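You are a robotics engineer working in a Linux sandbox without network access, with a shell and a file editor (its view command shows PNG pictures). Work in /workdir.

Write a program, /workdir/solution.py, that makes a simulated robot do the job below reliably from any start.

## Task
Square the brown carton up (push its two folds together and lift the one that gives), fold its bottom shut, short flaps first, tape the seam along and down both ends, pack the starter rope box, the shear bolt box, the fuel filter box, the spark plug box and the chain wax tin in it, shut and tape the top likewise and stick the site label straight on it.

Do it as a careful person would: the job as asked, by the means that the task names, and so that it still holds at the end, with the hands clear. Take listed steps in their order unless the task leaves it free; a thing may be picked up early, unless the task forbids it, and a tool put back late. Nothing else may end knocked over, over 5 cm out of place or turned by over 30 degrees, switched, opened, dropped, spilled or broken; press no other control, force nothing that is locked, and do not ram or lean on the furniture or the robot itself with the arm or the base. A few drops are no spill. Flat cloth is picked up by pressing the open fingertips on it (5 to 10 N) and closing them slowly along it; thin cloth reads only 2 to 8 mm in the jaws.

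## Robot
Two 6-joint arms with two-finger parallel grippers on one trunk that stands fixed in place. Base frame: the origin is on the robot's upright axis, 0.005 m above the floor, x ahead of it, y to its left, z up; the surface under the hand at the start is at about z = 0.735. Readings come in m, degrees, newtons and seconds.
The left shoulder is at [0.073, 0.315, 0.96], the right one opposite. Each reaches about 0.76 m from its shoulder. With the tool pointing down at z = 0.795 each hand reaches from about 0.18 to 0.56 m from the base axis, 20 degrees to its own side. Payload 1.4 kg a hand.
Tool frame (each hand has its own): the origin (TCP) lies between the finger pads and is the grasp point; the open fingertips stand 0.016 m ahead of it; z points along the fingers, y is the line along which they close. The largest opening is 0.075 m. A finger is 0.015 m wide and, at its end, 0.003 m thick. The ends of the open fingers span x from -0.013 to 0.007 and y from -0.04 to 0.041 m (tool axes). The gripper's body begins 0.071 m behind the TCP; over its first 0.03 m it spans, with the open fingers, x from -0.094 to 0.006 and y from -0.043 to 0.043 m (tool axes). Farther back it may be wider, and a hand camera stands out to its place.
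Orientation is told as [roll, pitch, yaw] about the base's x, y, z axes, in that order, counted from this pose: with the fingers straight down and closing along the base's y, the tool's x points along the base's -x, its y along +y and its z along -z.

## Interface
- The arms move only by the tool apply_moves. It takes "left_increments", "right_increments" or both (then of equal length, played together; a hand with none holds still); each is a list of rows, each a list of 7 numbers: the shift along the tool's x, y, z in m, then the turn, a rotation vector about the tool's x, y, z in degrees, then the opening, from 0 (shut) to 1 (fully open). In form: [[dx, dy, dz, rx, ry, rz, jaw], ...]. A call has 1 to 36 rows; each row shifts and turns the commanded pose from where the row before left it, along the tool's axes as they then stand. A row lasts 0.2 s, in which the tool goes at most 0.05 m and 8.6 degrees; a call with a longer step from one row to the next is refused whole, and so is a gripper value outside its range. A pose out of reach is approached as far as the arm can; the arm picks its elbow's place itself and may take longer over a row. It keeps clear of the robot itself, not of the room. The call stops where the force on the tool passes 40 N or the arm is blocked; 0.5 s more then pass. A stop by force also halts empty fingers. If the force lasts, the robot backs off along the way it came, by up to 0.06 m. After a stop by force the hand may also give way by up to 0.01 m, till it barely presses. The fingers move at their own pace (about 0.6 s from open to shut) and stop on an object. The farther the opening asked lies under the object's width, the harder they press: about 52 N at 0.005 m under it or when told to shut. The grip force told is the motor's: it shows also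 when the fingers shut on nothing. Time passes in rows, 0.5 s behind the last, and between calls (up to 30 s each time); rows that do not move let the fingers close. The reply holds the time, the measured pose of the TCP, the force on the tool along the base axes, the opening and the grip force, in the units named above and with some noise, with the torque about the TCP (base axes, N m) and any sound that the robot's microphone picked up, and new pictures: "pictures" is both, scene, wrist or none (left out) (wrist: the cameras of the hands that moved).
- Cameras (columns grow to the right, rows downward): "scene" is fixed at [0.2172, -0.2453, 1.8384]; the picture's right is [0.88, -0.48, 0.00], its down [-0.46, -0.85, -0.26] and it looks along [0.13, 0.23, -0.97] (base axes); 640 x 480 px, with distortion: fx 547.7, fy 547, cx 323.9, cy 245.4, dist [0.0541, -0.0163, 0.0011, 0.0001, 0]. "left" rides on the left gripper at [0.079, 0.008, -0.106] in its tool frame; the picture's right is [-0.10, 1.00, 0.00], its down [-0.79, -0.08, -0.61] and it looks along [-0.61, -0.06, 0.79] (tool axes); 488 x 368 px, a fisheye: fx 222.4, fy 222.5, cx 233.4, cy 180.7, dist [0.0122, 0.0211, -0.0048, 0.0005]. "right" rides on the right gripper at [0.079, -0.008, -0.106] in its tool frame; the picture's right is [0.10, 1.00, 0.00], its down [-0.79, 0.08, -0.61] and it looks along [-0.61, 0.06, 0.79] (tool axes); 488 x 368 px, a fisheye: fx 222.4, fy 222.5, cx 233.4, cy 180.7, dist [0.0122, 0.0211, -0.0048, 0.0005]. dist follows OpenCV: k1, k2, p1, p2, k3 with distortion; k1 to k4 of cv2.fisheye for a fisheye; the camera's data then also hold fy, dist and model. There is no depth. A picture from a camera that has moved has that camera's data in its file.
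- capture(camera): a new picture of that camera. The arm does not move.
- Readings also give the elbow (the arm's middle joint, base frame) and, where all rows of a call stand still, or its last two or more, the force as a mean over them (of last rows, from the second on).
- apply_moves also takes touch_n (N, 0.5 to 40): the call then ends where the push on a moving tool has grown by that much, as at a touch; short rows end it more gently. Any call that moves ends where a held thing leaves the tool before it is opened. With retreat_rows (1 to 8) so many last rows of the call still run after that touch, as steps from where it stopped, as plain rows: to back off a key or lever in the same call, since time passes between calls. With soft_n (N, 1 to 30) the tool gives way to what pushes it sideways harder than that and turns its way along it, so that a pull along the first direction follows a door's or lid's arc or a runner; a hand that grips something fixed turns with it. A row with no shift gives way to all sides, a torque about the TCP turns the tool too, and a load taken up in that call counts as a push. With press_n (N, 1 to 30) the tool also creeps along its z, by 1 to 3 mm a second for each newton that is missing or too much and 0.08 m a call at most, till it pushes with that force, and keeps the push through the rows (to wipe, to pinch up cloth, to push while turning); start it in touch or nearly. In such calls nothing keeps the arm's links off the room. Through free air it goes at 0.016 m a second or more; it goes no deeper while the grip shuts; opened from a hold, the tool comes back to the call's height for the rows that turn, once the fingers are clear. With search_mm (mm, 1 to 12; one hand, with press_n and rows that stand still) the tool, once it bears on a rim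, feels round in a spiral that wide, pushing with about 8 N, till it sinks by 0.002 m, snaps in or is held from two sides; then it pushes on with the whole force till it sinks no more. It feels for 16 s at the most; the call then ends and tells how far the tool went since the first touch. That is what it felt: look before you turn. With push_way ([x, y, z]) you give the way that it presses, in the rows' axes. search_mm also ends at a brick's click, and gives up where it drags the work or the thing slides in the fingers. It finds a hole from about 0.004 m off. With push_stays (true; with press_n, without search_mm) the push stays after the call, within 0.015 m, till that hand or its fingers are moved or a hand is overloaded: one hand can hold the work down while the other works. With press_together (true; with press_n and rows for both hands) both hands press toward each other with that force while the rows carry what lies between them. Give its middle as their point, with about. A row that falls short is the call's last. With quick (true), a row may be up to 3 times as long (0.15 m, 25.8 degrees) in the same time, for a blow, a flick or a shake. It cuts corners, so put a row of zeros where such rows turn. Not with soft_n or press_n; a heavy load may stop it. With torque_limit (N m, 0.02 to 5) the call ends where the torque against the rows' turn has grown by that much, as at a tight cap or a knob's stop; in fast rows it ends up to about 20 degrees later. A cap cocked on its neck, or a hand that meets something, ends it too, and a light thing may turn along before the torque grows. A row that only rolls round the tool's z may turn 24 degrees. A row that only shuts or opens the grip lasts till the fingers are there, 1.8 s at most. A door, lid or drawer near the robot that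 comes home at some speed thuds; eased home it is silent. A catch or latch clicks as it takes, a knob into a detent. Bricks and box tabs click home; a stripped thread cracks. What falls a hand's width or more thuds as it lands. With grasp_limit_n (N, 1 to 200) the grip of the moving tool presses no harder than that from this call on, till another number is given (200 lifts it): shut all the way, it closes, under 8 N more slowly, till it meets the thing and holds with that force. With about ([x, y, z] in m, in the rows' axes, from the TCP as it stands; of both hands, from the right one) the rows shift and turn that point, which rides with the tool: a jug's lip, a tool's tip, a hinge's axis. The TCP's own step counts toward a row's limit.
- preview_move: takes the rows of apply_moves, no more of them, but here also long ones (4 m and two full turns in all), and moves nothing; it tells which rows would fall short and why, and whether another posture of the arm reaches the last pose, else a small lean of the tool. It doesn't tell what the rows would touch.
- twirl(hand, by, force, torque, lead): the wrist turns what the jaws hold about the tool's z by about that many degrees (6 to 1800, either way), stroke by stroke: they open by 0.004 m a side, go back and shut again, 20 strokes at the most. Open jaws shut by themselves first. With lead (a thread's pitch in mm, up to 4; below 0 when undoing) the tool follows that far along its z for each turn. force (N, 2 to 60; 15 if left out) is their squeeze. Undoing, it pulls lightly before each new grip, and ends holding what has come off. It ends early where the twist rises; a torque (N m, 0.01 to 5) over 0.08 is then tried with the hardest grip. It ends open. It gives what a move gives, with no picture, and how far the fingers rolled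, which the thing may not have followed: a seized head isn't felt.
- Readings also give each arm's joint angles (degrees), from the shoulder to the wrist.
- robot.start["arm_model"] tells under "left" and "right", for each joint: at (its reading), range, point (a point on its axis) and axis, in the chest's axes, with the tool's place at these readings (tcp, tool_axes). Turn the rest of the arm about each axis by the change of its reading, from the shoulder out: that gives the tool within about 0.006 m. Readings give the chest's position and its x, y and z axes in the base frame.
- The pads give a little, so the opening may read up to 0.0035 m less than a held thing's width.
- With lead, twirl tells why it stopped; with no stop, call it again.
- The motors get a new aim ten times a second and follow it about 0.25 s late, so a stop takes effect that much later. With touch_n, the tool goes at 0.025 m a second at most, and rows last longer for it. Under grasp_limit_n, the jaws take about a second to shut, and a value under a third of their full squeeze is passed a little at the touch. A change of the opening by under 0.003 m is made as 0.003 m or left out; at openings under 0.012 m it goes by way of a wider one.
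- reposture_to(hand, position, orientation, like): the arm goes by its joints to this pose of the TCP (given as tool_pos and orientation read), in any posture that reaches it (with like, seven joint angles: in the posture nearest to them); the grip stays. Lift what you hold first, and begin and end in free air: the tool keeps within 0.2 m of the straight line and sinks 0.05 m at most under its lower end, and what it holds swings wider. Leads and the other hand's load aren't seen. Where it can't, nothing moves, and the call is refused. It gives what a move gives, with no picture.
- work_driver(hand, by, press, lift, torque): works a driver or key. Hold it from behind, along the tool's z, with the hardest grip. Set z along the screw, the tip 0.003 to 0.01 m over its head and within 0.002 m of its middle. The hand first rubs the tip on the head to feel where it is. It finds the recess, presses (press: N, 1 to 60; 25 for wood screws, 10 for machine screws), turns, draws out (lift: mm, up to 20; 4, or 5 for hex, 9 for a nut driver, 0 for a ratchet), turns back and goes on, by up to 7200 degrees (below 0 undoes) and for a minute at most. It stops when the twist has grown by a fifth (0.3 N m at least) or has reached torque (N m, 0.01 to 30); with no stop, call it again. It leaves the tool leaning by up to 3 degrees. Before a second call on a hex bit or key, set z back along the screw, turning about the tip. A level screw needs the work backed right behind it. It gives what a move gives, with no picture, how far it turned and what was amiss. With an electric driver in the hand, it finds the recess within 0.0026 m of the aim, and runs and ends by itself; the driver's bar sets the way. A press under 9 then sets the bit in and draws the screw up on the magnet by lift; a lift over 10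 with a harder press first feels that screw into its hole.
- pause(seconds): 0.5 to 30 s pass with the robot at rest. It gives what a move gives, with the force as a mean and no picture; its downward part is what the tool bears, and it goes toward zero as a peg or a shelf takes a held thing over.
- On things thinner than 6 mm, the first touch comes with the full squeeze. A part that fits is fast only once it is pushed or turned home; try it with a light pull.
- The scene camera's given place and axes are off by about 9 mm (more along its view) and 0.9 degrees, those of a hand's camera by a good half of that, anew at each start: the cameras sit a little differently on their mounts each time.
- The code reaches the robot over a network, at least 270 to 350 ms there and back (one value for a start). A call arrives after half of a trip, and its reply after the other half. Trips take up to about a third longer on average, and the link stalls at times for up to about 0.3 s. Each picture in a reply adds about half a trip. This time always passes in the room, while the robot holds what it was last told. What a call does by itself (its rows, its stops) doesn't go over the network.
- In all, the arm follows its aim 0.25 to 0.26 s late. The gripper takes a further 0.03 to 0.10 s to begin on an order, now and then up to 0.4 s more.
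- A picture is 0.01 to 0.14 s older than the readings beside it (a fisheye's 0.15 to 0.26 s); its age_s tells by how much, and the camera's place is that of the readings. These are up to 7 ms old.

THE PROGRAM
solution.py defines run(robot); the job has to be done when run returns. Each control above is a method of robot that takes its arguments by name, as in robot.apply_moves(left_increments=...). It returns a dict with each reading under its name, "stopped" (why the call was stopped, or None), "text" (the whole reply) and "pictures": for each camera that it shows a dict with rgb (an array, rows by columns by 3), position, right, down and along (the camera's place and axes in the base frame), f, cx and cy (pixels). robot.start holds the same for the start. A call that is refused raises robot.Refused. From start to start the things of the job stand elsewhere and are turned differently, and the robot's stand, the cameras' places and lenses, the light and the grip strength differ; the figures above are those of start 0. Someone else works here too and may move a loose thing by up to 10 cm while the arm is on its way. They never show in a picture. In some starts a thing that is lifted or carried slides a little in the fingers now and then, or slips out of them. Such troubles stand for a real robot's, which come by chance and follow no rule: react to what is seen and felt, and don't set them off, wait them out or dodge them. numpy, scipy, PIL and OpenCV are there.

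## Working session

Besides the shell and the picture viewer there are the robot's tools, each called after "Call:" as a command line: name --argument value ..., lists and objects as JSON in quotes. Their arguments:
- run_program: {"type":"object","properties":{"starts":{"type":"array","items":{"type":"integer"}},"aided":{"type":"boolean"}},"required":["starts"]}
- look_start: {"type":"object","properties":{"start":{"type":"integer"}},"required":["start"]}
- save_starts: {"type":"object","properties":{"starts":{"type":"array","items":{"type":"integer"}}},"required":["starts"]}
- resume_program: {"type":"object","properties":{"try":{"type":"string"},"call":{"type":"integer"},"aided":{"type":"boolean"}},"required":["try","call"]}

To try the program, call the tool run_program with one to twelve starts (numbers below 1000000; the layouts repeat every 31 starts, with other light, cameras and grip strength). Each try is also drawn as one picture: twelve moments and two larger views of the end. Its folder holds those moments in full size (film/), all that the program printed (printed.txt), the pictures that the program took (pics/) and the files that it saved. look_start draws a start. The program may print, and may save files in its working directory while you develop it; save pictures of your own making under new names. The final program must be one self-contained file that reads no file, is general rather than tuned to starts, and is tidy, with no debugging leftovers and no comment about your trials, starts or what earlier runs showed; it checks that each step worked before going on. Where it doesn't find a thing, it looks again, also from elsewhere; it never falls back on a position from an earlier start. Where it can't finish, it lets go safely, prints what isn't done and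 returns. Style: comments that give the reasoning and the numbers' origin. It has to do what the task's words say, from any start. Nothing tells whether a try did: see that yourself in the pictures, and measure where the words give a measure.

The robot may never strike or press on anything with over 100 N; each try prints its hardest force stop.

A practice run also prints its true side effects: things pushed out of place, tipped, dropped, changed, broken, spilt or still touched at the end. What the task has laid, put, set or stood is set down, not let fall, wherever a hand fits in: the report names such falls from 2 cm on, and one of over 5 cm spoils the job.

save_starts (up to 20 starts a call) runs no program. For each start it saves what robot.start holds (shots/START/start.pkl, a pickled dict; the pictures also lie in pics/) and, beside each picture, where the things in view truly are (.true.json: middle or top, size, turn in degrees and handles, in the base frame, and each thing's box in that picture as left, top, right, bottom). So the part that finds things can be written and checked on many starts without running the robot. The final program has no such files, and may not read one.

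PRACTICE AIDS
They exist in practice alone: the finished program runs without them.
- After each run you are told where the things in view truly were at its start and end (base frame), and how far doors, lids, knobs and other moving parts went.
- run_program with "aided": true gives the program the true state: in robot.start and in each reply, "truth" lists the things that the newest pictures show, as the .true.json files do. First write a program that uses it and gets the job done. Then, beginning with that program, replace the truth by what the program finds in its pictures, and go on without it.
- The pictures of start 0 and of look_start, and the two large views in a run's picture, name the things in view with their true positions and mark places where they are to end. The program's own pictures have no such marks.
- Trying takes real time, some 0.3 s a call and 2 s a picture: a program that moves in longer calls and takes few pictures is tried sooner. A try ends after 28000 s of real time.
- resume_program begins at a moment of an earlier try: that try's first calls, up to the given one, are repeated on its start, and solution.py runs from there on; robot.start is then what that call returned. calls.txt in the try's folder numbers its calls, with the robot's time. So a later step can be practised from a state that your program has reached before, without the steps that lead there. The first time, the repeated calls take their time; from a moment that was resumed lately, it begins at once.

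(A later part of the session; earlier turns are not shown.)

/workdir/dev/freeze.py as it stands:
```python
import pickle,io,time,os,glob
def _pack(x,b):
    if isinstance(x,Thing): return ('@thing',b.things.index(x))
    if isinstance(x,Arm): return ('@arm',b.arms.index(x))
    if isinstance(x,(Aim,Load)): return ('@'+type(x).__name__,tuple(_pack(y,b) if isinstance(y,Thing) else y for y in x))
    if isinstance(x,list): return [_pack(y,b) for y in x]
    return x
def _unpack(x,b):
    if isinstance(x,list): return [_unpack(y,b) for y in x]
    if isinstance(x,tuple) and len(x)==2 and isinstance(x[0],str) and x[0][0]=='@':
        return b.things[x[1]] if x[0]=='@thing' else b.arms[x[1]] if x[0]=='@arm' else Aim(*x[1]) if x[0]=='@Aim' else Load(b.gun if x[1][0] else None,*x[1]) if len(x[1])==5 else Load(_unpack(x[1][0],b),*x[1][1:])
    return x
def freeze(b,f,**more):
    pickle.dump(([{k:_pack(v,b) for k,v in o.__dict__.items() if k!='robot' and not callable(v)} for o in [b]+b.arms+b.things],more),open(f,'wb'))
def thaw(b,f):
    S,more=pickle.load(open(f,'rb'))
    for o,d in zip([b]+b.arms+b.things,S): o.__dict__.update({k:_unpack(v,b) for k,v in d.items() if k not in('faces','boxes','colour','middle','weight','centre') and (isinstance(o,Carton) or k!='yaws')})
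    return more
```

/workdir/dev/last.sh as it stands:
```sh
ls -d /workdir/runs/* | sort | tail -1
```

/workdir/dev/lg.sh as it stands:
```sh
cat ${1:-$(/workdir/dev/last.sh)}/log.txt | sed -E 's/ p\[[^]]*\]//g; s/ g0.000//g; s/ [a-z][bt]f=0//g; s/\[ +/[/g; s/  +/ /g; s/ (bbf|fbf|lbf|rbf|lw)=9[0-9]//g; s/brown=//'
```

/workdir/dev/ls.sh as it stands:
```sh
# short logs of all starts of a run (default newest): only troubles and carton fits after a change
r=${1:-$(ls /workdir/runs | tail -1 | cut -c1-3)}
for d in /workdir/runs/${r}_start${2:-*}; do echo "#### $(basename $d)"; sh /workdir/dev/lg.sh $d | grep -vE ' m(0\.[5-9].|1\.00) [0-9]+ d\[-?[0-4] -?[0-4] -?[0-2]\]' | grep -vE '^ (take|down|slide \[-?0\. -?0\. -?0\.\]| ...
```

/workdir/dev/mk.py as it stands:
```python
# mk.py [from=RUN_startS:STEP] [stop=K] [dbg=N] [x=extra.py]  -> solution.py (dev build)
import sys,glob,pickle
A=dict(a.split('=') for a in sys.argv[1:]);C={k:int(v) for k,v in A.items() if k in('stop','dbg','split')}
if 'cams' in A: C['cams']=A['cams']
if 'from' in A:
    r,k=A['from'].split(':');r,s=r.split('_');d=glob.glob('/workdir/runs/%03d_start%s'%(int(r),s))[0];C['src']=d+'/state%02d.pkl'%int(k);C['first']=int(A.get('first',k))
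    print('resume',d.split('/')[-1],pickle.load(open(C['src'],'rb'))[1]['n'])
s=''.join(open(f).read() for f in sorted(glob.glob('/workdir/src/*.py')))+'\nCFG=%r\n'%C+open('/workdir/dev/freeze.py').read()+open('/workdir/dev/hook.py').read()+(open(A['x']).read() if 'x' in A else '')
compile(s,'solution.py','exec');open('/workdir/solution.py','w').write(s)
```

Call:
run_program --starts '[0,1,2,5,8,29]' --aided true

```text
start 0: the program ran to its end; ended at 290 s after 66 calls; force stops 0; side effects: none; picture: runs/085_start0/film.png
truly, at the start (base frame, m): starter rope box middle [0.285, 0.084, 0.747], turned 69.0 degrees; brown carton inside top [0.428, 0.096, 0.814], turned -97.0 degrees; shear bolt box middle [0.244, 0.434, 0.75], turned -151.0 degrees; fuel filter box middle [0.38, 0.435, 0.754], turned -156.0 degrees; spark plug box middle [0.293, 0.236, 0.748], turned -94.0 degrees; chain wax tin middle [0.37, -0.466, 0.753], turned -73.0 degrees; site label middle [0.487, 0.297, 0.81], turned -84.0 degrees; red tape gun middle [0.451, -0.296, 0.764], turned 11.0 degrees; brown carton right wall middle [0.45, -0.094, 0.739], turned to 2.0 degrees (shut 90.0, open 0.0); brown carton right bottom flap middle [0.366, -0.083, 0.739], turned to -0.0 degrees (shut 90.0, open 0.0); brown carton right top flap middle [0.535, -0.103, 0.739], turned to -0.0 degrees (shut 90.0, open 0.0); brown carton back wall middle [0.455, -0.058, 0.746], turned to 178.0 degrees (shut 90.0, open 0.0); brown carton back bottom flap middle [0.366, -0.048, 0.746], turned to 0.0 degrees (shut 90.0, open 0.0); brown carton back top flap middle [0.543, -0.069, 0.746], turned to 0.0 degrees (shut 90.0, open 0.0)
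truly, at the end (base frame, m): brown carton middle [0.363, -0.104, 0.737], turned -93.0 degrees; starter rope box middle [0.493, 0.448, 0.747], turned 18.0 degrees; brown carton inside top [0.318, -0.102, 0.814], turned -93.0 degrees; shear bolt box middle [0.244, 0.434, 0.75], turned -151.0 degrees; fuel filter box middle [0.38, 0.435, 0.754], turned -156.0 degrees; spark plug box middle [0.293, 0.236, 0.748], turned -94.0 degrees; chain wax tin middle [0.37, -0.466, 0.753], turned -73.0 degrees; site label middle [0.487, 0.297, 0.81], turned -84.0 degrees; brown carton back bottom flap middle [0.273, -0.126, 0.888], turned to 0.2 degrees (shut 90.0, open 0.0); brown carton back wall middle [0.362, -0.13, 0.888], turned to 99.9 degrees (shut 90.0, open 0.0); brown carton right bottom flap middle [0.272, -0.225, 0.812], turned to -0.0 degrees (shut 90.0, open 0.0); brown carton left bottom flap middle [0.283, -0.002, 0.813], turned to -0.0 degrees (shut 90.0, open 0.0); brown carton right wall middle [0.357, -0.229, 0.812], turned to 80.1 degrees (shut 90.0, open 0.0); brown carton left wall middle [0.368, -0.006, 0.813], turned to 80.1 degrees (shut 90.0, open 0.0); brown carton back top flap middle [0.45, -0.134, 0.888], turned to 0.1 degrees (shut 90.0, open 0.0); brown carton left top flap middle [0.452, -0.01, 0.813], turned to -0.0 degrees (shut 90.0, open 0.0)
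truly, parts that move: brown carton right wall turns from 90 (shut) to 0 (open) degrees: 2 at the start, 2 to 135 on the way, 80.1 at the end; brown carton right bottom flap turns from 90 (shut) to 0 (open) degrees: -0 at the start, -0 to -0 on the way, -0 at the end; brown carton right top flap turns from 90 (shut) to 0 (open) degrees: -0 at the start, -0 to -0 on the way, -0 at the end; brown carton back wall turns from 90 (shut) to 0 (open) degrees: 178 at the start, 45 to 178 on the way, 99.9 at the end; brown carton back bottom flap turns from 90 (shut) to 0 (open) degrees: 0 at the start, 0 to 0.2 on the way, 0.2 at the end; brown carton back top flap turns from 90 (shut) to 0 (open) degrees: 0 at the start, 0 to 0.1 on the way, 0.1 at the end; brown carton left bottom flap turns from 90 (shut) to 0 (open) degrees: 0 at the start, 0 to 0 on the way, -0 at the end; brown carton left wall turns from 90 (shut) to 0 (open) degrees: 2 at the start, 2 to 135 on the way, 80.1 at the end
Once more, since the carton did not tip over.
Once more, since there is no room to tip the carton.
Once more, since there is no room to tip the carton.
FAIL there is no room to tip the carton

start 1: the program ran to its end; ended at 196 s after 71 calls; force stops 0; side effects: none; picture: runs/085_start1/film.png
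truly, at the start (base frame, m): starter rope box middle [0.394, 0.244, 0.747], turned -130.0 degrees; brown carton inside top [0.464, 0.071, 0.814], turned -92.0 degrees; shear bolt box middle [0.343, 0.379, 0.75], turned 73.0 degrees; fuel filter box middle [0.689, 0.197, 0.754], turned -79.0 degrees; spark plug box middle [0.552, 0.461, 0.748], turned 71.0 degrees; chain wax tin middle [0.535, -0.483, 0.753], turned -80.0 degrees; site label middle [0.581, 0.305, 0.811], turned -88.0 degrees; brown carton left bottom flap middle [0.424, 0.107, 0.744], turned to 0.0 degrees (shut 90.0, open 0.0); brown carton back bottom flap middle [0.416, -0.077, 0.746], turned to 0.0 degrees (shut 90.0, open 0.0); brown carton right bottom flap middle [0.418, -0.113, 0.74], turned to -0.0 degrees (shut 90.0, open 0.0); label feeder middle [0.607, 0.306, 0.773], turned -88.0 degrees; brown carton front bottom flap middle [0.42, 0.072, 0.737], turned to 0.0 degrees (shut 90.0, open 0.0); brown carton left wall middle [0.509, 0.105, 0.744], turned to 2.0 degrees (shut 90.0, open 0.0); brown carton back wall middle [0.504, -0.08, 0.746], turned to 178.0 degrees (shut 90.0, open 0.0); brown carton right wall middle [0.503, -0.115, 0.74], turned to 2.0 degrees (shut 90.0, open 0.0); brown carton left top flap middle [0.594, 0.103, 0.744], turned to 0.0 degrees (shut 90.0, open 0.0)
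truly, at the end (base frame, m): starter rope box middle [0.394, 0.244, 0.747], turned -130.0 degrees; brown carton inside top [0.464, 0.071, 0.814], turned -92.0 degrees; shear bolt box middle [0.343, 0.379, 0.75], turned 73.0 degrees; fuel filter box middle [0.689, 0.197, 0.754], turned -79.0 degrees; spark plug box middle [0.552, 0.461, 0.748], turned 71.0 degrees; chain wax tin middle [0.535, -0.483, 0.753], turned -80.0 degrees; site label middle [0.581, 0.305, 0.811], turned -88.0 degrees; brown carton right bottom flap middle [0.418, -0.113, 0.74], turned to -0.0 degrees (shut 90.0, open 0.0); brown carton left bottom flap middle [0.424, 0.107, 0.744], turned to 0.0 degrees (shut 90.0, open 0.0)
truly, parts that move: brown carton left bottom flap turns from 90 (shut) to 0 (open) degrees: 0 at the start, 0 to 0 on the way, 0 at the end; brown carton back bottom flap turns from 90 (shut) to 0 (open) degrees: 0 at the start, 0 to 0 on the way, 0 at the end; brown carton right bottom flap turns from 90 (shut) to 0 (open) degrees: -0 at the start, -0 to -0 on the way, -0 at the end; brown carton front bottom flap turns from 90 (shut) to 0 (open) degrees: 0 at the start, 0 to 0 on the way, 0 at the end; brown carton left wall turns from 90 (shut) to 0 (open) degrees: 2 at the start, 2 to 2 on the way, 2 at the end; brown carton back wall turns from 90 (shut) to 0 (open) degrees: 178 at the start, 178 to 178 on the way, 178 at the end; brown carton right wall turns from 90 (shut) to 0 (open) degrees: 2 at the start, 2 to 2 on the way, 2 at the end; brown carton left top flap turns from 90 (shut) to 0 (open) degrees: 0 at the start, 0 to 0 on the way, 0 at the end
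Once more, since the fuel filter box is nowhere to be seen.
FAIL 'lost'

start 2: the program ran to its end; ended at 315 s after 108 calls; force stops 0; side effects: none; picture: runs/085_start2/film.png
truly, at the start (base frame, m): brown carton middle [0.492, 0.213, 0.738], turned -80.0 degrees; starter rope box middle [0.385, 0.595, 0.748], turned 160.0 degrees; brown carton inside top [0.448, 0.205, 0.815], turned -80.0 degrees; shear bolt box middle [0.306, 0.441, 0.751], turned -8.0 degrees; fuel filter box middle [0.44, 0.369, 0.755], turned -143.0 degrees; spark plug box middle [0.3, 0.588, 0.749], turned -82.0 degrees; chain wax tin middle [0.453, -0.314, 0.754], turned 81.0 degrees; site label middle [0.558, 0.443, 0.812], turned -80.0 degrees; brown carton back bottom flap middle [0.431, 0.05, 0.747], turned to 0.0 degrees (shut 90.0, open 0.0); brown carton front bottom flap middle [0.405, 0.197, 0.738], turned to 0.0 degrees (shut 90.0, open 0.0); brown carton left bottom flap middle [0.403, 0.232, 0.745], turned to 0.0 degrees (shut 90.0, open 0.0); brown carton back wall middle [0.519, 0.065, 0.747], turned to 178.0 degrees (shut 90.0, open 0.0); brown carton left wall middle [0.486, 0.247, 0.745], turned to 2.0 degrees (shut 90.0, open 0.0); brown carton back top flap middle [0.606, 0.081, 0.747], turned to 0.0 degrees (shut 90.0, open 0.0); red tape gun middle [0.581, -0.146, 0.765], turned 16.0 degrees; brown carton front top flap middle [0.58, 0.228, 0.738], turned to 0.0 degrees (shut 90.0, open 0.0)
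truly, at the end (base frame, m): brown carton middle [0.348, 0.021, 0.863], turned -12.0 degrees; starter rope box middle [0.385, 0.595, 0.748], turned 160.0 degrees; brown carton inside top [0.364, 0.096, 0.907], turned -12.0 degrees; shear bolt box middle [0.306, 0.441, 0.751], turned -8.0 degrees; fuel filter box middle [0.296, 0.693, 0.755], turned -156.0 degrees; spark plug box middle [0.3, 0.588, 0.749], turned -82.0 degrees; chain wax tin middle [0.453, -0.314, 0.754], turned 81.0 degrees; site label middle [0.558, 0.443, 0.812], turned -80.0 degrees; brown carton left bottom flap middle [0.303, 0.086, 0.948], turned to 1.4 degrees (shut 90.0, open 0.0); brown carton front bottom flap middle [0.348, 0.021, 0.952], turned to -0.1 degrees (shut 90.0, open 0.0); brown carton left wall middle [0.303, 0.087, 0.863], turned to 44.7 degrees (shut 90.0, open 0.0); brown carton left top flap middle [0.303, 0.087, 0.778], turned to 0.0 degrees (shut 90.0, open 0.0); brown carton back bottom flap middle [0.475, 0.106, 0.952], turned to 0.1 degrees (shut 90.0, open 0.0); brown carton front top flap middle [0.348, 0.02, 0.774], turned to -0.3 degrees (shut 90.0, open 0.0); label feeder middle [0.583, 0.448, 0.774], turned -80.0 degrees; brown carton back wall middle [0.475, 0.106, 0.863], turned to 135.3 degrees (shut 90.0, open 0.0)
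truly, parts that move: brown carton back bottom flap turns from 90 (shut) to 0 (open) degrees: 0 at the start, -2.9 to 1.6 on the way, 0.1 at the end; brown carton front bottom flap turns from 90 (shut) to 0 (open) degrees: 0 at the start, -2.6 to 1.3 on the way, -0.1 at the end; brown carton left bottom flap turns from 90 (shut) to 0 (open) degrees: 0 at the start, 0 to 3.1 on the way, 1.4 at the end; brown carton back wall turns from 90 (shut) to 0 (open) degrees: 178 at the start, 45 to 178 on the way, 135.3 at the end; brown carton left wall turns from 90 (shut) to 0 (open) degrees: 2 at the start, 2 to 135 on the way, 44.7 at the end; brown carton back top flap turns from 90 (shut) to 0 (open) degrees: 0 at the start, -0.7 to 0 on the way, -0.7 at the end; brown carton front top flap turns from 90 (shut) to 0 (open) degrees: 0 at the start, -0.3 to 0.4 on the way, -0.3 at the end; brown carton left top flap turns from 90 (shut) to 0 (open) degrees: 0 at the start, 0 to 0 on the way, 0 at the end
Once more, since the carton is nowhere to be seen.
FAIL 'lost'

start 5: the program ran to its end; ended at 83 s after 27 calls; force stops 0; side effects: none; picture: runs/085_start5/film.png
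truly, at the start (base frame, m): brown carton middle [0.436, 0.207, 0.736], turned -62.0 degrees; starter rope box middle [0.511, 0.591, 0.746], turned -161.0 degrees; brown carton inside top [0.397, 0.187, 0.812], turned -62.0 degrees; shear bolt box middle [0.299, 0.491, 0.749], turned 176.0 degrees; fuel filter box middle [0.42, 0.428, 0.753], turned -29.0 degrees; spark plug box middle [0.319, 0.376, 0.747], turned -142.0 degrees; chain wax tin middle [0.66, -0.261, 0.751], turned 1.0 degrees; site label middle [0.542, 0.478, 0.809], turned -94.0 degrees; brown carton back bottom flap middle [0.427, 0.033, 0.745], turned to 0.0 degrees (shut 90.0, open 0.0); brown carton front bottom flap middle [0.358, 0.166, 0.736], turned to 0.0 degrees (shut 90.0, open 0.0); brown carton left bottom flap middle [0.345, 0.199, 0.742], turned to 0.0 degrees (shut 90.0, open 0.0); brown carton back wall middle [0.506, 0.075, 0.745], turned to 178.0 degrees (shut 90.0, open 0.0); brown carton left wall middle [0.42, 0.238, 0.742], turned to 2.0 degrees (shut 90.0, open 0.0); brown carton left top flap middle [0.495, 0.278, 0.742], turned to 0.0 degrees (shut 90.0, open 0.0); label feeder middle [0.568, 0.476, 0.771], turned -94.0 degrees; red tape gun middle [0.545, -0.124, 0.763], turned 11.0 degrees
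truly, at the end (base frame, m): brown carton middle [0.436, 0.207, 0.736], turned -62.0 degrees; starter rope box middle [0.511, 0.591, 0.746], turned -161.0 degrees; brown carton inside top [0.397, 0.187, 0.812], turned -62.0 degrees; shear bolt box middle [0.299, 0.491, 0.749], turned 176.0 degrees; fuel filter box middle [0.42, 0.428, 0.753], turned -29.0 degrees; spark plug box middle [0.319, 0.376, 0.747], turned -142.0 degrees; chain wax tin middle [0.66, -0.261, 0.751], turned 1.0 degrees; site label middle [0.542, 0.478, 0.809], turned -94.0 degrees; brown carton left wall middle [0.42, 0.238, 0.742], turned to 2.0 degrees (shut 90.0, open 0.0); brown carton left top flap middle [0.495, 0.278, 0.742], turned to 0.0 degrees (shut 90.0, open 0.0); brown carton front top flap middle [0.515, 0.249, 0.736], turned to 0.0 degrees (shut 90.0, open 0.0); brown carton left bottom flap middle [0.345, 0.199, 0.742], turned to 0.0 degrees (shut 90.0, open 0.0); brown carton front bottom flap middle [0.358, 0.166, 0.736], turned to 0.0 degrees (shut 90.0, open 0.0); label feeder middle [0.568, 0.476, 0.771], turned -94.0 degrees; red tape gun middle [0.545, -0.124, 0.763], turned 11.0 degrees; brown carton back wall middle [0.506, 0.075, 0.745], turned to 178.0 degrees (shut 90.0, open 0.0)
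truly, parts that move: brown carton back bottom flap turns from 90 (shut) to 0 (open) degrees: 0 at the start, 0 to 0 on the way, 0 at the end; brown carton front bottom flap turns from 90 (shut) to 0 (open) degrees: 0 at the start, 0 to 0 on the way, 0 at the end; brown carton left bottom flap turns from 90 (shut) to 0 (open) degrees: 0 at the start, 0 to 0 on the way, 0 at the end; brown carton back wall turns from 90 (shut) to 0 (open) degrees: 178 at the start, 178 to 178 on the way, 178 at the end; brown carton left wall turns from 90 (shut) to 0 (open) degrees: 2 at the start, 2 to 2 on the way, 2 at the end; brown carton left top flap turns from 90 (shut) to 0 (open) degrees: 0 at the start, 0 to 0 on the way, 0 at the end; brown carton front top flap turns from 90 (shut) to 0 (open) degrees: 0 at the start, 0 to 0 on the way, 0 at the end; brown carton back top flap turns from 90 (shut) to 0 (open) degrees: 0 at the start, 0 to 0 on the way, 0 at the end
Once more, since there is no room to square the carton up.
Once more, since there is no room to square the carton up.
Once more, since there is no room to square the carton up.
FAIL there is no room to square the carton up

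start 8: the program ran to its end; ended at 403 s after 141 calls; force stops 0; side effects: none; picture: runs/085_start8/film.png
truly, at the start (base frame, m): brown carton middle [0.477, -0.003, 0.734], turned -114.0 degrees; starter rope box middle [0.444, 0.215, 0.744], turned 88.0 degrees; brown carton inside top [0.436, 0.014, 0.811], turned -114.0 degrees; shear bolt box middle [0.32, 0.206, 0.747], turned 39.0 degrees; fuel filter box middle [0.397, 0.314, 0.751], turned -21.0 degrees; spark plug box middle [0.322, 0.073, 0.745], turned -94.0 degrees; chain wax tin middle [0.414, -0.569, 0.75], turned -140.0 degrees; site label middle [0.584, 0.201, 0.807], turned -77.0 degrees; brown carton back bottom flap middle [0.335, -0.105, 0.743], turned to 0.0 degrees (shut 90.0, open 0.0); brown carton back wall middle [0.417, -0.141, 0.743], turned to 178.0 degrees (shut 90.0, open 0.0); brown carton left bottom flap middle [0.413, 0.063, 0.74], turned to 0.0 degrees (shut 90.0, open 0.0); brown carton front bottom flap middle [0.395, 0.032, 0.734], turned to 0.0 degrees (shut 90.0, open 0.0); brown carton back top flap middle [0.498, -0.176, 0.743], turned to 0.0 degrees (shut 90.0, open 0.0); brown carton left wall middle [0.491, 0.029, 0.74], turned to 2.0 degrees (shut 90.0, open 0.0); red tape gun middle [0.392, -0.367, 0.761], turned -5.0 degrees; label feeder middle [0.609, 0.207, 0.77], turned -77.0 degrees
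truly, at the end (base frame, m): brown carton middle [0.362, -0.101, 0.859], turned -88.0 degrees; starter rope box middle [0.444, 0.215, 0.744], turned 88.0 degrees; shear bolt box middle [0.32, 0.206, 0.747], turned 39.0 degrees; fuel filter box middle [0.397, 0.314, 0.751], turned -21.0 degrees; spark plug box middle [0.322, 0.073, 0.745], turned -94.0 degrees; chain wax tin middle [0.414, -0.569, 0.75], turned -140.0 degrees; site label middle [0.584, 0.201, 0.807], turned -77.0 degrees; brown carton left bottom flap middle [0.434, -0.007, 0.944], turned to 0.0 degrees (shut 90.0, open 0.0); brown carton right bottom flap middle [0.439, -0.23, 0.944], turned to -0.0 degrees (shut 90.0, open 0.0); brown carton front bottom flap middle [0.363, -0.101, 0.947], turned to 1.2 degrees (shut 90.0, open 0.0); brown carton left wall middle [0.434, -0.007, 0.859], turned to 75.2 degrees (shut 90.0, open 0.0); brown carton right wall middle [0.439, -0.23, 0.859], turned to 75.2 degrees (shut 90.0, open 0.0); brown carton back bottom flap middle [0.511, -0.136, 0.947], turned to 0.0 degrees (shut 90.0, open 0.0); brown carton left top flap middle [0.434, -0.007, 0.774], turned to -0.0 degrees (shut 90.0, open 0.0); brown carton back wall middle [0.511, -0.136, 0.859], turned to 104.8 degrees (shut 90.0, open 0.0); brown carton right top flap middle [0.439, -0.23, 0.774], turned to -0.0 degrees (shut 90.0, open 0.0)
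truly, parts that move: brown carton back bottom flap turns from 90 (shut) to 0 (open) degrees: 0 at the start, 0 to 0 on the way, 0 at the end; brown carton back wall turns from 90 (shut) to 0 (open) degrees: 178 at the start, 45 to 178 on the way, 104.8 at the end; brown carton left bottom flap turns from 90 (shut) to 0 (open) degrees: 0 at the start, 0 to 0 on the way, 0 at the end; brown carton front bottom flap turns from 90 (shut) to 0 (open) degrees: 0 at the start, 0 to 1.3 on the way, 1.2 at the end; brown carton back top flap turns from 90 (shut) to 0 (open) degrees: 0 at the start, 0 to 0 on the way, 0 at the end; brown carton left wall turns from 90 (shut) to 0 (open) degrees: 2 at the start, 2 to 135 on the way, 75.2 at the end; brown carton right wall turns from 90 (shut) to 0 (open) degrees: 2 at the start, 2 to 135 on the way, 75.2 at the end; brown carton right bottom flap turns from 90 (shut) to 0 (open) degrees: -0 at the start, -0 to -0 on the way, -0 at the end
Once more, since the carton is not where the hands expect it.
Once more, since the carton is not where the hands expect it.
Once more, since the carton is not where the hands expect it.
FAIL the carton is not where the hands expect it

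start 29: the program ran to its end; ended at 240 s after 70 calls; force stops 0; side effects: none; picture: runs/085_start29/film.png
truly, at the start (base frame, m): brown carton middle [0.372, -0.087, 0.75], turned -88.0 degrees; starter rope box middle [0.488, 0.338, 0.76], turned -155.0 degrees; brown carton inside top [0.327, -0.088, 0.826], turned -88.0 degrees; shear bolt box middle [0.358, 0.243, 0.763], turned -155.0 degrees; fuel filter box middle [0.391, 0.119, 0.767], turned -26.0 degrees; spark plug box middle [0.298, 0.126, 0.761], turned -99.0 degrees; chain wax tin middle [0.219, -0.616, 0.765], turned -48.0 degrees; site label middle [0.538, 0.153, 0.823], turned -97.0 degrees; brown carton front bottom flap middle [0.283, -0.089, 0.75], turned to 0.0 degrees (shut 90.0, open 0.0); brown carton left bottom flap middle [0.286, -0.054, 0.756], turned to 0.0 degrees (shut 90.0, open 0.0); brown carton back bottom flap middle [0.288, -0.239, 0.759], turned to 0.0 degrees (shut 90.0, open 0.0); brown carton left wall middle [0.371, -0.052, 0.756], turned to 2.0 degrees (shut 90.0, open 0.0); brown carton back wall middle [0.376, -0.236, 0.759], turned to 178.0 degrees (shut 90.0, open 0.0); brown carton front top flap middle [0.461, -0.084, 0.75], turned to 0.0 degrees (shut 90.0, open 0.0); brown carton left top flap middle [0.456, -0.049, 0.756], turned to 0.0 degrees (shut 90.0, open 0.0); brown carton back top flap middle [0.465, -0.234, 0.759], turned to 0.0 degrees (shut 90.0, open 0.0)
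truly, at the end (base frame, m): brown carton middle [0.354, -0.007, 0.75], turned -60.0 degrees; starter rope box middle [0.488, 0.338, 0.76], turned -155.0 degrees; shear bolt box middle [0.358, 0.243, 0.763], turned -155.0 degrees; fuel filter box middle [0.346, 0.345, 0.767], turned 44.0 degrees; spark plug box middle [0.427, 0.416, 0.761], turned -16.0 degrees; chain wax tin middle [0.219, -0.616, 0.765], turned -48.0 degrees; site label middle [0.538, 0.153, 0.823], turned -97.0 degrees; brown carton back bottom flap middle [0.301, -0.093, 0.896], turned to 0.1 degrees (shut 90.0, open 0.0); brown carton back wall middle [0.378, -0.048, 0.896], turned to 108.3 degrees (shut 90.0, open 0.0); brown carton left wall middle [0.31, 0.069, 0.823], turned to 71.7 degrees (shut 90.0, open 0.0); brown carton back top flap middle [0.455, -0.003, 0.896], turned to 0.1 degrees (shut 90.0, open 0.0); brown carton right bottom flap middle [0.349, -0.167, 0.822], turned to 0.0 degrees (shut 90.0, open 0.0); brown carton left top flap middle [0.383, 0.112, 0.823], turned to 0.0 degrees (shut 90.0, open 0.0); brown carton left bottom flap middle [0.236, 0.026, 0.823], turned to 0.0 degrees (shut 90.0, open 0.0); brown carton right wall middle [0.423, -0.124, 0.822], turned to 71.7 degrees (shut 90.0, open 0.0); brown carton front top flap middle [0.431, 0.038, 0.75], turned to 1.1 degrees (shut 90.0, open 0.0)
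truly, parts that move: brown carton front bottom flap turns from 90 (shut) to 0 (open) degrees: 0 at the start, 0 to 1.3 on the way, 1.3 at the end; brown carton left bottom flap turns from 90 (shut) to 0 (open) degrees: 0 at the start, 0 to 0 on the way, 0 at the end; brown carton back bottom flap turns from 90 (shut) to 0 (open) degrees: 0 at the start, 0 to 0.1 on the way, 0.1 at the end; brown carton left wall turns from 90 (shut) to 0 (open) degrees: 2 at the start, 2 to 135 on the way, 71.7 at the end; brown carton back wall turns from 90 (shut) to 0 (open) degrees: 178 at the start, 45 to 178 on the way, 108.3 at the end; brown carton front top flap turns from 90 (shut) to 0 (open) degrees: 0 at the start, 0 to 1.1 on the way, 1.1 at the end; brown carton left top flap turns from 90 (shut) to 0 (open) degrees: 0 at the start, 0 to 0 on the way, 0 at the end; brown carton back top flap turns from 90 (shut) to 0 (open) degrees: 0 at the start, 0 to 0.1 on the way, 0.1 at the end
Once more, since the carton did not tip over.
Once more, since there is no room to square the carton up.
Once more, since there is no room to square the carton up.
FAIL there is no room to square the carton up
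```

```bash
cd /workdir; sh dev/ls.sh
```

```text
#### 085_start0
== 0 #0
== 1 #18
 slide [0.1 -0.075 8. ]
 park starter rope
 park tape gun
 fit #40 [0.377 -0.067] [-89 1 0 0 3 1] m0.96 1370 d[7 7 0]
gave True 14 |l e[-2 0 -1] 0d F[1 8 12] g0 |r e[-14 13 -5] 4d F[2 -11 4] g49
 fit #51 [0.362 -0.077] [-91 85 1 0 3 2] m0.88 722 d[-15 6 -2] lw=87
== 2 #51
 fit #57 [0.355 -0.117] [-93 79 0 0 4 2] m0.77 1848 d[-11 -42 -2] lw=80
 FAILED #57 the did not tip over
 FAILED #59 there is no room to tip the
 FAILED #61 there is no room to tip the
 FAILED #63 there is no room to tip the
needed:1129 <- choose:1134 <- tip_over:1814 <- stand_up:2233 <- persist:1375 <- run:2378
#### 085_start1
== 0 #0
 fit #18 fuel filter NO [0.674 0.188] [142] m0.49 2095 
 fit #34 fuel filter NO [0.704 0.18 ] [7] m0.43 1158 
 FAILED #34 the fuel filter is nowhere to be seen
 fit #54 fuel filter NO [0.675 0.188] [142] m0.47 2058 
 fit #70 fuel filter NO [0.704 0.179] [4] m0.42 1186 
 FAILED #70 the fuel filter is nowhere to be seen
_fi:2363 <- find:1314 <- survey:1363 <- persist:1375 <- run:2378
#### 085_start2
== 0 #0
== 1 #18
 slide [-0. -0.025 0. ]
 park fuel filter
 fit #31 [0.478 0.136] [-79 1 0 2 3 1] m0.86 1274 d[5 2 0]
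gave True 17 |l e[-1 -1 -2] 1d F[-3 10 14] g0 |r e[-9 55 26] 12d F[0 -6 2] g70
 fit #43 [0.491 0.118] [-81 87 2 1 3 2] m0.78 994 d[10 -1 -2] lw=87
== 2 #43
 fit #49 [0.427 0.1 ] [-89 97 2 1 3 1] m0.80 1382 d[-13 0 -5]
== 3 #49
 spot [0.4 0.1] -78 0.015 
 fit #51 NO [0.427 0.097] [-90 98 1 -1 2 1] m0.40 1006 d[-1 -3 -1]
 fit #51 [0.427 0.097] [-89 97 1 0 2 1] m0.43 886 d[-1 -3 -1]
 fit #57 [0.397 0.084] [-79 85 0 -1 2 0] m0.59 1357 d[0 -19 -1] lw=83
 folded |l e[-7 1 47] 3d F[-11 6 25] g0 |r e[22 -2 48] 7d F[-3 -2 13] g0 bbf=-2 fbf=-2 lbf=3 lw=13 rbf=3
 fit #63 NO [0.383 0.12 ] [-78 77 -1 90 -1 90] m0.23 1173 d[-14 37 1] lw=44
 fit #65 NO [0.374 0.094] [-47 62 0 90 -2 90] m0.24 1393 d[-23 11 32] lw=44
 fit #67 NO [0.388 0.09 ] [-100 109 0 90 0 90] m0.27 1515 d[-10 7 -21] lw=44
 fit #67 NO [0.372 -0.013] [-52 103 1 99 -1 90] m0.28 1885 d[-25 -97 27] lw=44
 fit #83 NO [0.396 0.095] [-58 60 1 90 -2 90] m0.15 2536 d[-1 12 21] lw=44
 fit #83 NO [0.397 0.063] [-46 74 -2 90 0 90] m0.16 2536 d[0 -21 33] lw=44
 FAILED #83 the is nowhere to be seen
 fit #87 NO [0.392 0.118] [-78 80 0 90 -1 90] m0.11 1153 d[-5 35 1] lw=44
 fit #89 NO [0.366 0.098] [-53 61 1 90 -2 90] m0.21 1376 d[-31 14 26] lw=44
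 fit #89 NO [0.311 0.365] [-164 81 0 90 1 90] m0.24 921 d[-86 282 -85] lw=44
 fit #91 NO [0.381 0.095] [-111 104 0 90 0 90] m0.24 1390 d[-16 11 -31] lw=44
 fit #107 NO [0.397 0.096] [-57 60 1 90 -1 90] m0.14 2534 d[0 13 22] lw=44
 fit #107 NO [0.395 0.063] [-49 75 -1 90 0 90] m0.14 2556 d[-2 -21 30] lw=44
 FAILED #107 the is nowhere to be seen
_fi:2363 <- find:1314 <- reach_for:1324 <- both_reach_for:1333 <- fold_flaps:1948 <- fold_short_flaps:2238 <- persist:1375 <- run:2378
#### 085_start29
== 0 #0
== 1 #18
 slide [-0.04 0. 0. ]
 park fuel filter
 fit #31 [0.369 -0.131] [-88 2 1 0 2 2] m0.97 1042 d[2 -7 1]
 slide [-0.02 0. -0. ]
 park spark plug
gave True 14 |l e[-5 1 -2] 1d F[-1 9 11] g0 |r e[-21 24 -4] 6d F[0 -6 1] g49
 fit #55 [0.373 -0.125] [-85 84 2 0 1 2] m0.81 917 d[0 6 2] lw=87
== 2 #55
 fit #61 NO [0.376 -0.108] [-85 90 0 0 2 1] m0.08 1563 d[1 16 0] lw=71
 fit #61 [0.359 -0.027] [-60 70 0 -1 -2 2] m0.63 1245 d[-15 96 25] lw=71
 FAILED #61 the did not tip over
 FAILED #63 there is no room to square the up
 FAILED #65 there is no room to square the up
 FAILED #67 there is no room to square the up
needed:1129 <- choose_path:1146 <- <lambda>:1334 <- reach_for:1320 <- both_reach_for:1333 <- square_up:1673 <- stand_up:2232 <- persist:1375 <- run:2378
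#### 085_start5
== 0 #0
== 1 #18
 FAILED #18 there is no room to square the up
 FAILED #20 there is no room to square the up
 FAILED #22 there is no room to square the up
 FAILED #24 there is no room to square the up
needed:1129 <- choose:1134 <- place_to_square_up:1621 <- make_room:1630 <- square_up:1671 <- persist:1375 <- run:2378
#### 085_start8
== 0 #0
== 1 #18
 slide [0.1 0.05 8. ]
 park tape gun
 fit #31 [0.447 -0.176] [-104 2 0 0 4 2] m0.90 1193 d[2 7 2]
 slide [0.02 -0. 0. ]
gave True 14 |l e[-4 1 -4] 1d F[0 8 11] g0 |r e[-11 20 -5] 5d F[-4 -10 5] g49
 fit #46 [0.433 -0.201] [-103 84 0 0 4 2] m0.84 912 d[-7 8 1] lw=87
== 2 #46
 fit #52 [0.433 -0.119] [-88 76 0 0 2 1] m0.81 1330 d[-7 6 14] lw=75
== 3 #52
 spot [0.44 -0.125] -102 0.015 
 fit #55 NO [0.433 -0.119] [-91 83 1 0 2 1] m0.27 549 d[0 0 -3] lw=75
 fit #60 NO [0.432 -0.117] [-91 75 0 0 2 0] m0.24 632 d[-2 1 -3] lw=75
 fit #65 NO [0.438 -0.215] [-87 70 0 -1 1 0] m0.22 437 d[4 -97 1] lw=75
 fit #70 NO [0.433 -0.117] [-91 81 1 -1 2 0] m0.38 597 d[0 0 -2] lw=75
 FAILED #72 the is not where the hands expect it
 spot [0.44 -0.125] -102 0.015 
 fit #77 NO [0.437 -0.194] [-88 72 -1 -1 1 0] m0.16 446 d[4 -76 0] lw=75
 fit #77 NO [0.43 -0.335] [-90 73 1 -1 2 0] m0.25 641 d[-4 -217 -2] lw=75
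 fit #82 NO [0.436 -0.202] [-88 70 -1 -1 1 0] m0.19 375 d[3 -84 0] lw=75
 fit #82 NO [0.427 -0.313] [-89 65 2 -1 3 0] m0.21 757 d[-6 -195 -1] lw=75
 fit #87 NO [0.435 -0.188] [-89 71 -1 -1 1 0] m0.18 460 d[2 -70 0] lw=75
 fit #87 NO [0.427 -0.281] [-86 53 2 0 1 0] m0.23 472 d[-6 -163 2] lw=75
 fit #92 NO [0.433 -0.118] [-91 82 1 0 1 0] m0.25 524 d[-1 -1 -3] lw=75
 FAILED #94 the is not where the hands expect it
 spot [0.44 -0.125] -102 0.015 
 fit #99 NO [0.437 -0.215] [-87 70 0 -1 0 0] m0.21 425 d[4 -98 2] lw=75
 fit #99 NO [0.431 -0.279] [-84 49 2 0 0 0] m0.24 429 d[-3 -162 5] lw=75
 fit #104 NO [0.43 -0.126] [-90 77 2 0 0 0] m0.25 500 d[-3 -8 -2] lw=75
 fit #109 NO [0.434 -0.183] [-89 69 -1 0 0 0] m0.17 583 d[1 -66 -1] lw=75
 fit #109 NO [0.427 -0.32 ] [-90 68 1 0 1 0] m0.23 679 d[-6 -203 -2] lw=75
 fit #114 NO [0.436 -0.219] [-87 69 0 -1 -1 0] m0.20 540 d[4 -101 1] lw=75
 fit #114 NO [0.426 -0.279] [-87 53 2 0 0 0] m0.23 473 d[-7 -162 2] lw=75
 FAILED #116 the is not where the hands expect it
 spot [0.44 -0.125] -102 0.015 
 fit #121 NO [0.437 -0.21 ] [-87 70 -1 -1 -1 0] m0.18 484 d[4 -92 1] lw=75
 fit #121 NO [0.422 -0.337] [-92 79 -1 0 0 0] m0.32 782 d[-10 -220 -4] lw=75
 fit #126 NO [0.432 -0.121] [-91 77 1 0 0 0] m0.23 689 d[-1 -4 -3] lw=75
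 fit #131 NO [0.432 -0.215] [-89 66 1 -1 0 0] m0.15 492 d[-1 -98 0] lw=75
 fit #131 NO [0.423 -0.332] [-92 77 0 0 1 0] m0.20 781 d[-10 -215 -4] lw=75
 fit #136 NO [0.433 -0.119] [-91 74 0 0 0 0] m0.19 685 d[-1 -2 -3] lw=75
 fit #136 NO [0.426 -0.317] [-91 68 1 0 1 0] m0.19 906 d[-7 -199 -2] lw=75
 FAILED #138 the is not where the hands expect it
reach_for:1329 <- drag_toward:1868 <- bring:1897 <- fold_short_flaps:2237 <- persist:1375 <- run:2378
```

```bash
cd /workdir; for s in 0 5 8; do cp runs/085_start$s/state01.pkl dev/benches/$s.pkl; done; cat dev/vw.py; cat > dev/x_tip.py <<'EOF'
def persist(step,b,*a): return step(b,*a)
EOF
python3 dev/mk.py from=85_0:2 stop=3 dbg=1 split=2 x=dev/x_tip.py
```

```text
# vw.py RUN_start first last [cams=lrs] [size] [zoom]: pictures by call number (l,r wrist; s scene)
import sys;exec(open('/workdir/dev/env.py').read());import cam
a=sys.argv;ims=[];lab=[];cams=a[4] if len(a)>4 else 'lr';S=int(a[5]) if len(a)>5 else 380;zoom=float(a[6]) if len(a)>6 else 1
for run in a[1].split(','):
  d=glob.glob('/workdir/runs/%03d_start%s'%tuple(map(int,run.split('_'))))[0];fs=sorted(glob.glob(d+'/views/*.pkl'));last=int(fs[-1].split('/')[-1][:3])
  ns=[int(x) for x in a[2].split(',')] if ',' in a[2] else range(int(a[2])%(last+1),int(a[3])%(last+1)+1)
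  b=Bench(FakeRobot(0));thaw(b,sorted(glob.glob(d+'/state*.pkl'))[-1]);P=np.r_[(b.carton.pose[:2,3] if b.carton.pose is not None else [.42,0]),.82]
  for f in fs:
    n,c=os.path.basename(f)[:-4].split('_')
    if int(n) not in ns or c[0] not in cams: continue
    x=pickle.load(open(f,'rb'));im=np.ascontiguousarray(x['rgb'][...,::-1])
    if c=='scene':
        R=np.array([x['right'],x['down'],x['along']]);pr=lambda P:(lambda p:p[:2]/p[2]*x['f']+[x['cx'],x['cy']])(R@(P-x['position']));w=.33/zoom
        im=cv2.warpAffine(im,cv2.getAffineTransform(np.float32([pr(P),pr(P-w*Y),pr(P+w*X)]),np.float32([[S/2,S*.375],[S,S*.375],[S/2,-S*.125]])),(S,int(S*.75)),flags=cv2.INTER_CUBIC)
    else:
        im=cv2.getRectSubPix(im,(int(488/zoom),int(368/zoom)),(243.5-20*(zoom>1),183.5-20*(zoom>1)));im=cv2.resize(im[::-1,::-1],(S,int(S*.75)),interpolation=cv2.INTER_AREA if S*zoom<488 else cv2.INTER_CUBIC)
    ims.append(im);lab.append(n+c[0])
mont(ims,min(len(ims),max(1,1560//S)//len(cams)*len(cams)),1,'/workdir/v/a.png',lab)
resume 085_start0 51
```

Call:
resume_program --try "085_start0" --call 51 --aided true

```text
start 0: the program ran to its end; ended at 209 s after 21 calls; force stops 0; side effects: none; picture: runs/086_start0/film.png
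truly, at the start (base frame, m): starter rope box middle [0.285, 0.084, 0.747], turned 69.0 degrees; brown carton inside top [0.428, 0.096, 0.814], turned -97.0 degrees; shear bolt box middle [0.244, 0.434, 0.75], turned -151.0 degrees; fuel filter box middle [0.38, 0.435, 0.754], turned -156.0 degrees; spark plug box middle [0.293, 0.236, 0.748], turned -94.0 degrees; chain wax tin middle [0.37, -0.466, 0.753], turned -73.0 degrees; site label middle [0.487, 0.297, 0.81], turned -84.0 degrees; red tape gun middle [0.451, -0.296, 0.764], turned 11.0 degrees; brown carton right wall middle [0.45, -0.094, 0.739], turned to 2.0 degrees (shut 90.0, open 0.0); brown carton right bottom flap middle [0.366, -0.083, 0.739], turned to -0.0 degrees (shut 90.0, open 0.0); brown carton right top flap middle [0.535, -0.103, 0.739], turned to -0.0 degrees (shut 90.0, open 0.0); brown carton back wall middle [0.455, -0.058, 0.746], turned to 178.0 degrees (shut 90.0, open 0.0); brown carton back bottom flap middle [0.366, -0.048, 0.746], turned to 0.0 degrees (shut 90.0, open 0.0); brown carton back top flap middle [0.543, -0.069, 0.746], turned to 0.0 degrees (shut 90.0, open 0.0)
truly, at the end (base frame, m): brown carton middle [0.363, -0.098, 0.737], turned -92.0 degrees; starter rope box middle [0.493, 0.448, 0.747], turned 18.0 degrees; shear bolt box middle [0.244, 0.434, 0.75], turned -151.0 degrees; fuel filter box middle [0.38, 0.435, 0.754], turned -156.0 degrees; spark plug box middle [0.293, 0.236, 0.748], turned -94.0 degrees; chain wax tin middle [0.37, -0.466, 0.753], turned -73.0 degrees; site label middle [0.487, 0.297, 0.81], turned -84.0 degrees; brown carton back bottom flap middle [0.274, -0.112, 0.889], turned to 0.1 degrees (shut 90.0, open 0.0); brown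 carton back wall middle [0.363, -0.116, 0.89], turned to 96.8 degrees (shut 90.0, open 0.0); brown carton right bottom flap middle [0.274, -0.215, 0.813], turned to 0.0 degrees (shut 90.0, open 0.0); brown carton left bottom flap middle [0.282, 0.008, 0.813], turned to -0.0 degrees (shut 90.0, open 0.0); brown carton left wall middle [0.367, 0.005, 0.813], turned to 83.2 degrees (shut 90.0, open 0.0); brown carton right wall middle [0.359, -0.219, 0.813], turned to 83.2 degrees (shut 90.0, open 0.0); brown carton back top flap middle [0.452, -0.119, 0.889], turned to 0.1 degrees (shut 90.0, open 0.0); brown carton left top flap middle [0.452, 0.002, 0.813], turned to -0.0 degrees (shut 90.0, open 0.0); brown carton right top flap middle [0.444, -0.221, 0.813], turned to -0.0 degrees (shut 90.0, open 0.0)
truly, parts that move: brown carton right wall turns from 90 (shut) to 0 (open) degrees: 2 at the start, 2 to 135 on the way, 83.2 at the end; brown carton right bottom flap turns from 90 (shut) to 0 (open) degrees: -0 at the start, -0 to -0 on the way, 0 at the end; brown carton right top flap turns from 90 (shut) to 0 (open) degrees: -0 at the start, -0 to -0 on the way, -0 at the end; brown carton back wall turns from 90 (shut) to 0 (open) degrees: 178 at the start, 45 to 178 on the way, 96.8 at the end; brown carton back bottom flap turns from 90 (shut) to 0 (open) degrees: 0 at the start, 0 to 0.1 on the way, 0.1 at the end; brown carton back top flap turns from 90 (shut) to 0 (open) degrees: 0 at the start, 0 to 0.1 on the way, 0.1 at the end; brown carton left bottom flap turns from 90 (shut) to 0 (open) degrees: 0 at the start, 0 to 0 on the way, -0 at the end; brown carton left wall turns from 90 (shut) to 0 (open) degrees: 2 at the start, 2 to 135 on the way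, 83.2 at the end
FAIL the carton did not tip over
```

```bash
cd /workdir; sh dev/lg.sh
```

```text
== 2 stand it on end #51 t=0 cpu=0
 fit #53 carton [0.365 -0.075] [-92 87 1 0 5 2] m0.79 1025 d[3 3 -1] lw=87 [0.37, -0.072] -91
 > 2/16 #55 t=175 |l e[-1 1 -1] 0d F[-1 1 2] g0 |r e[-2 2 -1] 1d F[0 -1 2] g0 lw=87 [0.37, -0.072] -91
 > 4/16 #57 t=178 |l e[1 -1 3] 1d F[1 8 -2] g0 |r e[-6 4 -1] 2d F[0 -7 0] g0 lw=88 [0.369, -0.072] -92
 > 6/16 #59 t=182 |l e[0 -12 16] 4d F[0 2 -3] g0 |r e[-7 10 7] 4d F[1 -2 -1] g0 lw=113 [0.365, -0.092] -94
 > 8/16 #61 t=186 |l e[-1 -17 19] 6d F[-1 0 -2] g0 |r e[-12 16 12] 6d F[-2 1 0] g0 lw=87 [0.363, -0.098] -92
 > 10/16 #63 t=189 |l e[0 -15 15] 5d F[-3 -1 0] g0 |r e[-10 16 13] 6d F[-1 1 0] g0 lw=87 [0.363, -0.098] -92
 > 12/16 #65 t=192 |l e[-1 -14 14] 5d F[-4 1 0] g0 |r e[-6 18 13] 6d F[-2 0 1] g0 lw=87 [0.363, -0.098] -92
 > 14/16 #67 t=196 |l e[-3 1 0] 0d F[0 0 1] g0 |r e[-1 4 2] 1d F[0 0 1] g0 lw=85 [0.363, -0.098] -92
 > 16/16 #69 t=199 |l e[-1 0 2] 1d F[-1 -1 -1] g0 |r e[-1 2 1] 1d F[0 0 0] g0 lw=83 [0.363, -0.098] -92
 fit #71 carton [0.356 -0.106] [-92 83 1 -1 3 1] m0.81 1772 d[-8 -32 0] lw=83 [0.363, -0.098] -92
 FAILED #71 the carton did not tip over
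tip_over:1828 <- stand_up:2233 <- persist:2393 <- run:2378
 > fail #72 t=208 |l e[-1 2 0] 0d F[2 -1 1] g0 |r e[0 0 0] 0d F[0 0 0] g0 lw=83 [0.363, -0.098] -92
```

```bash
cd /workdir; python3 dev/vw.py 86_0 57,59,61 0 lrs 480 1
```

```text
(no output)
```

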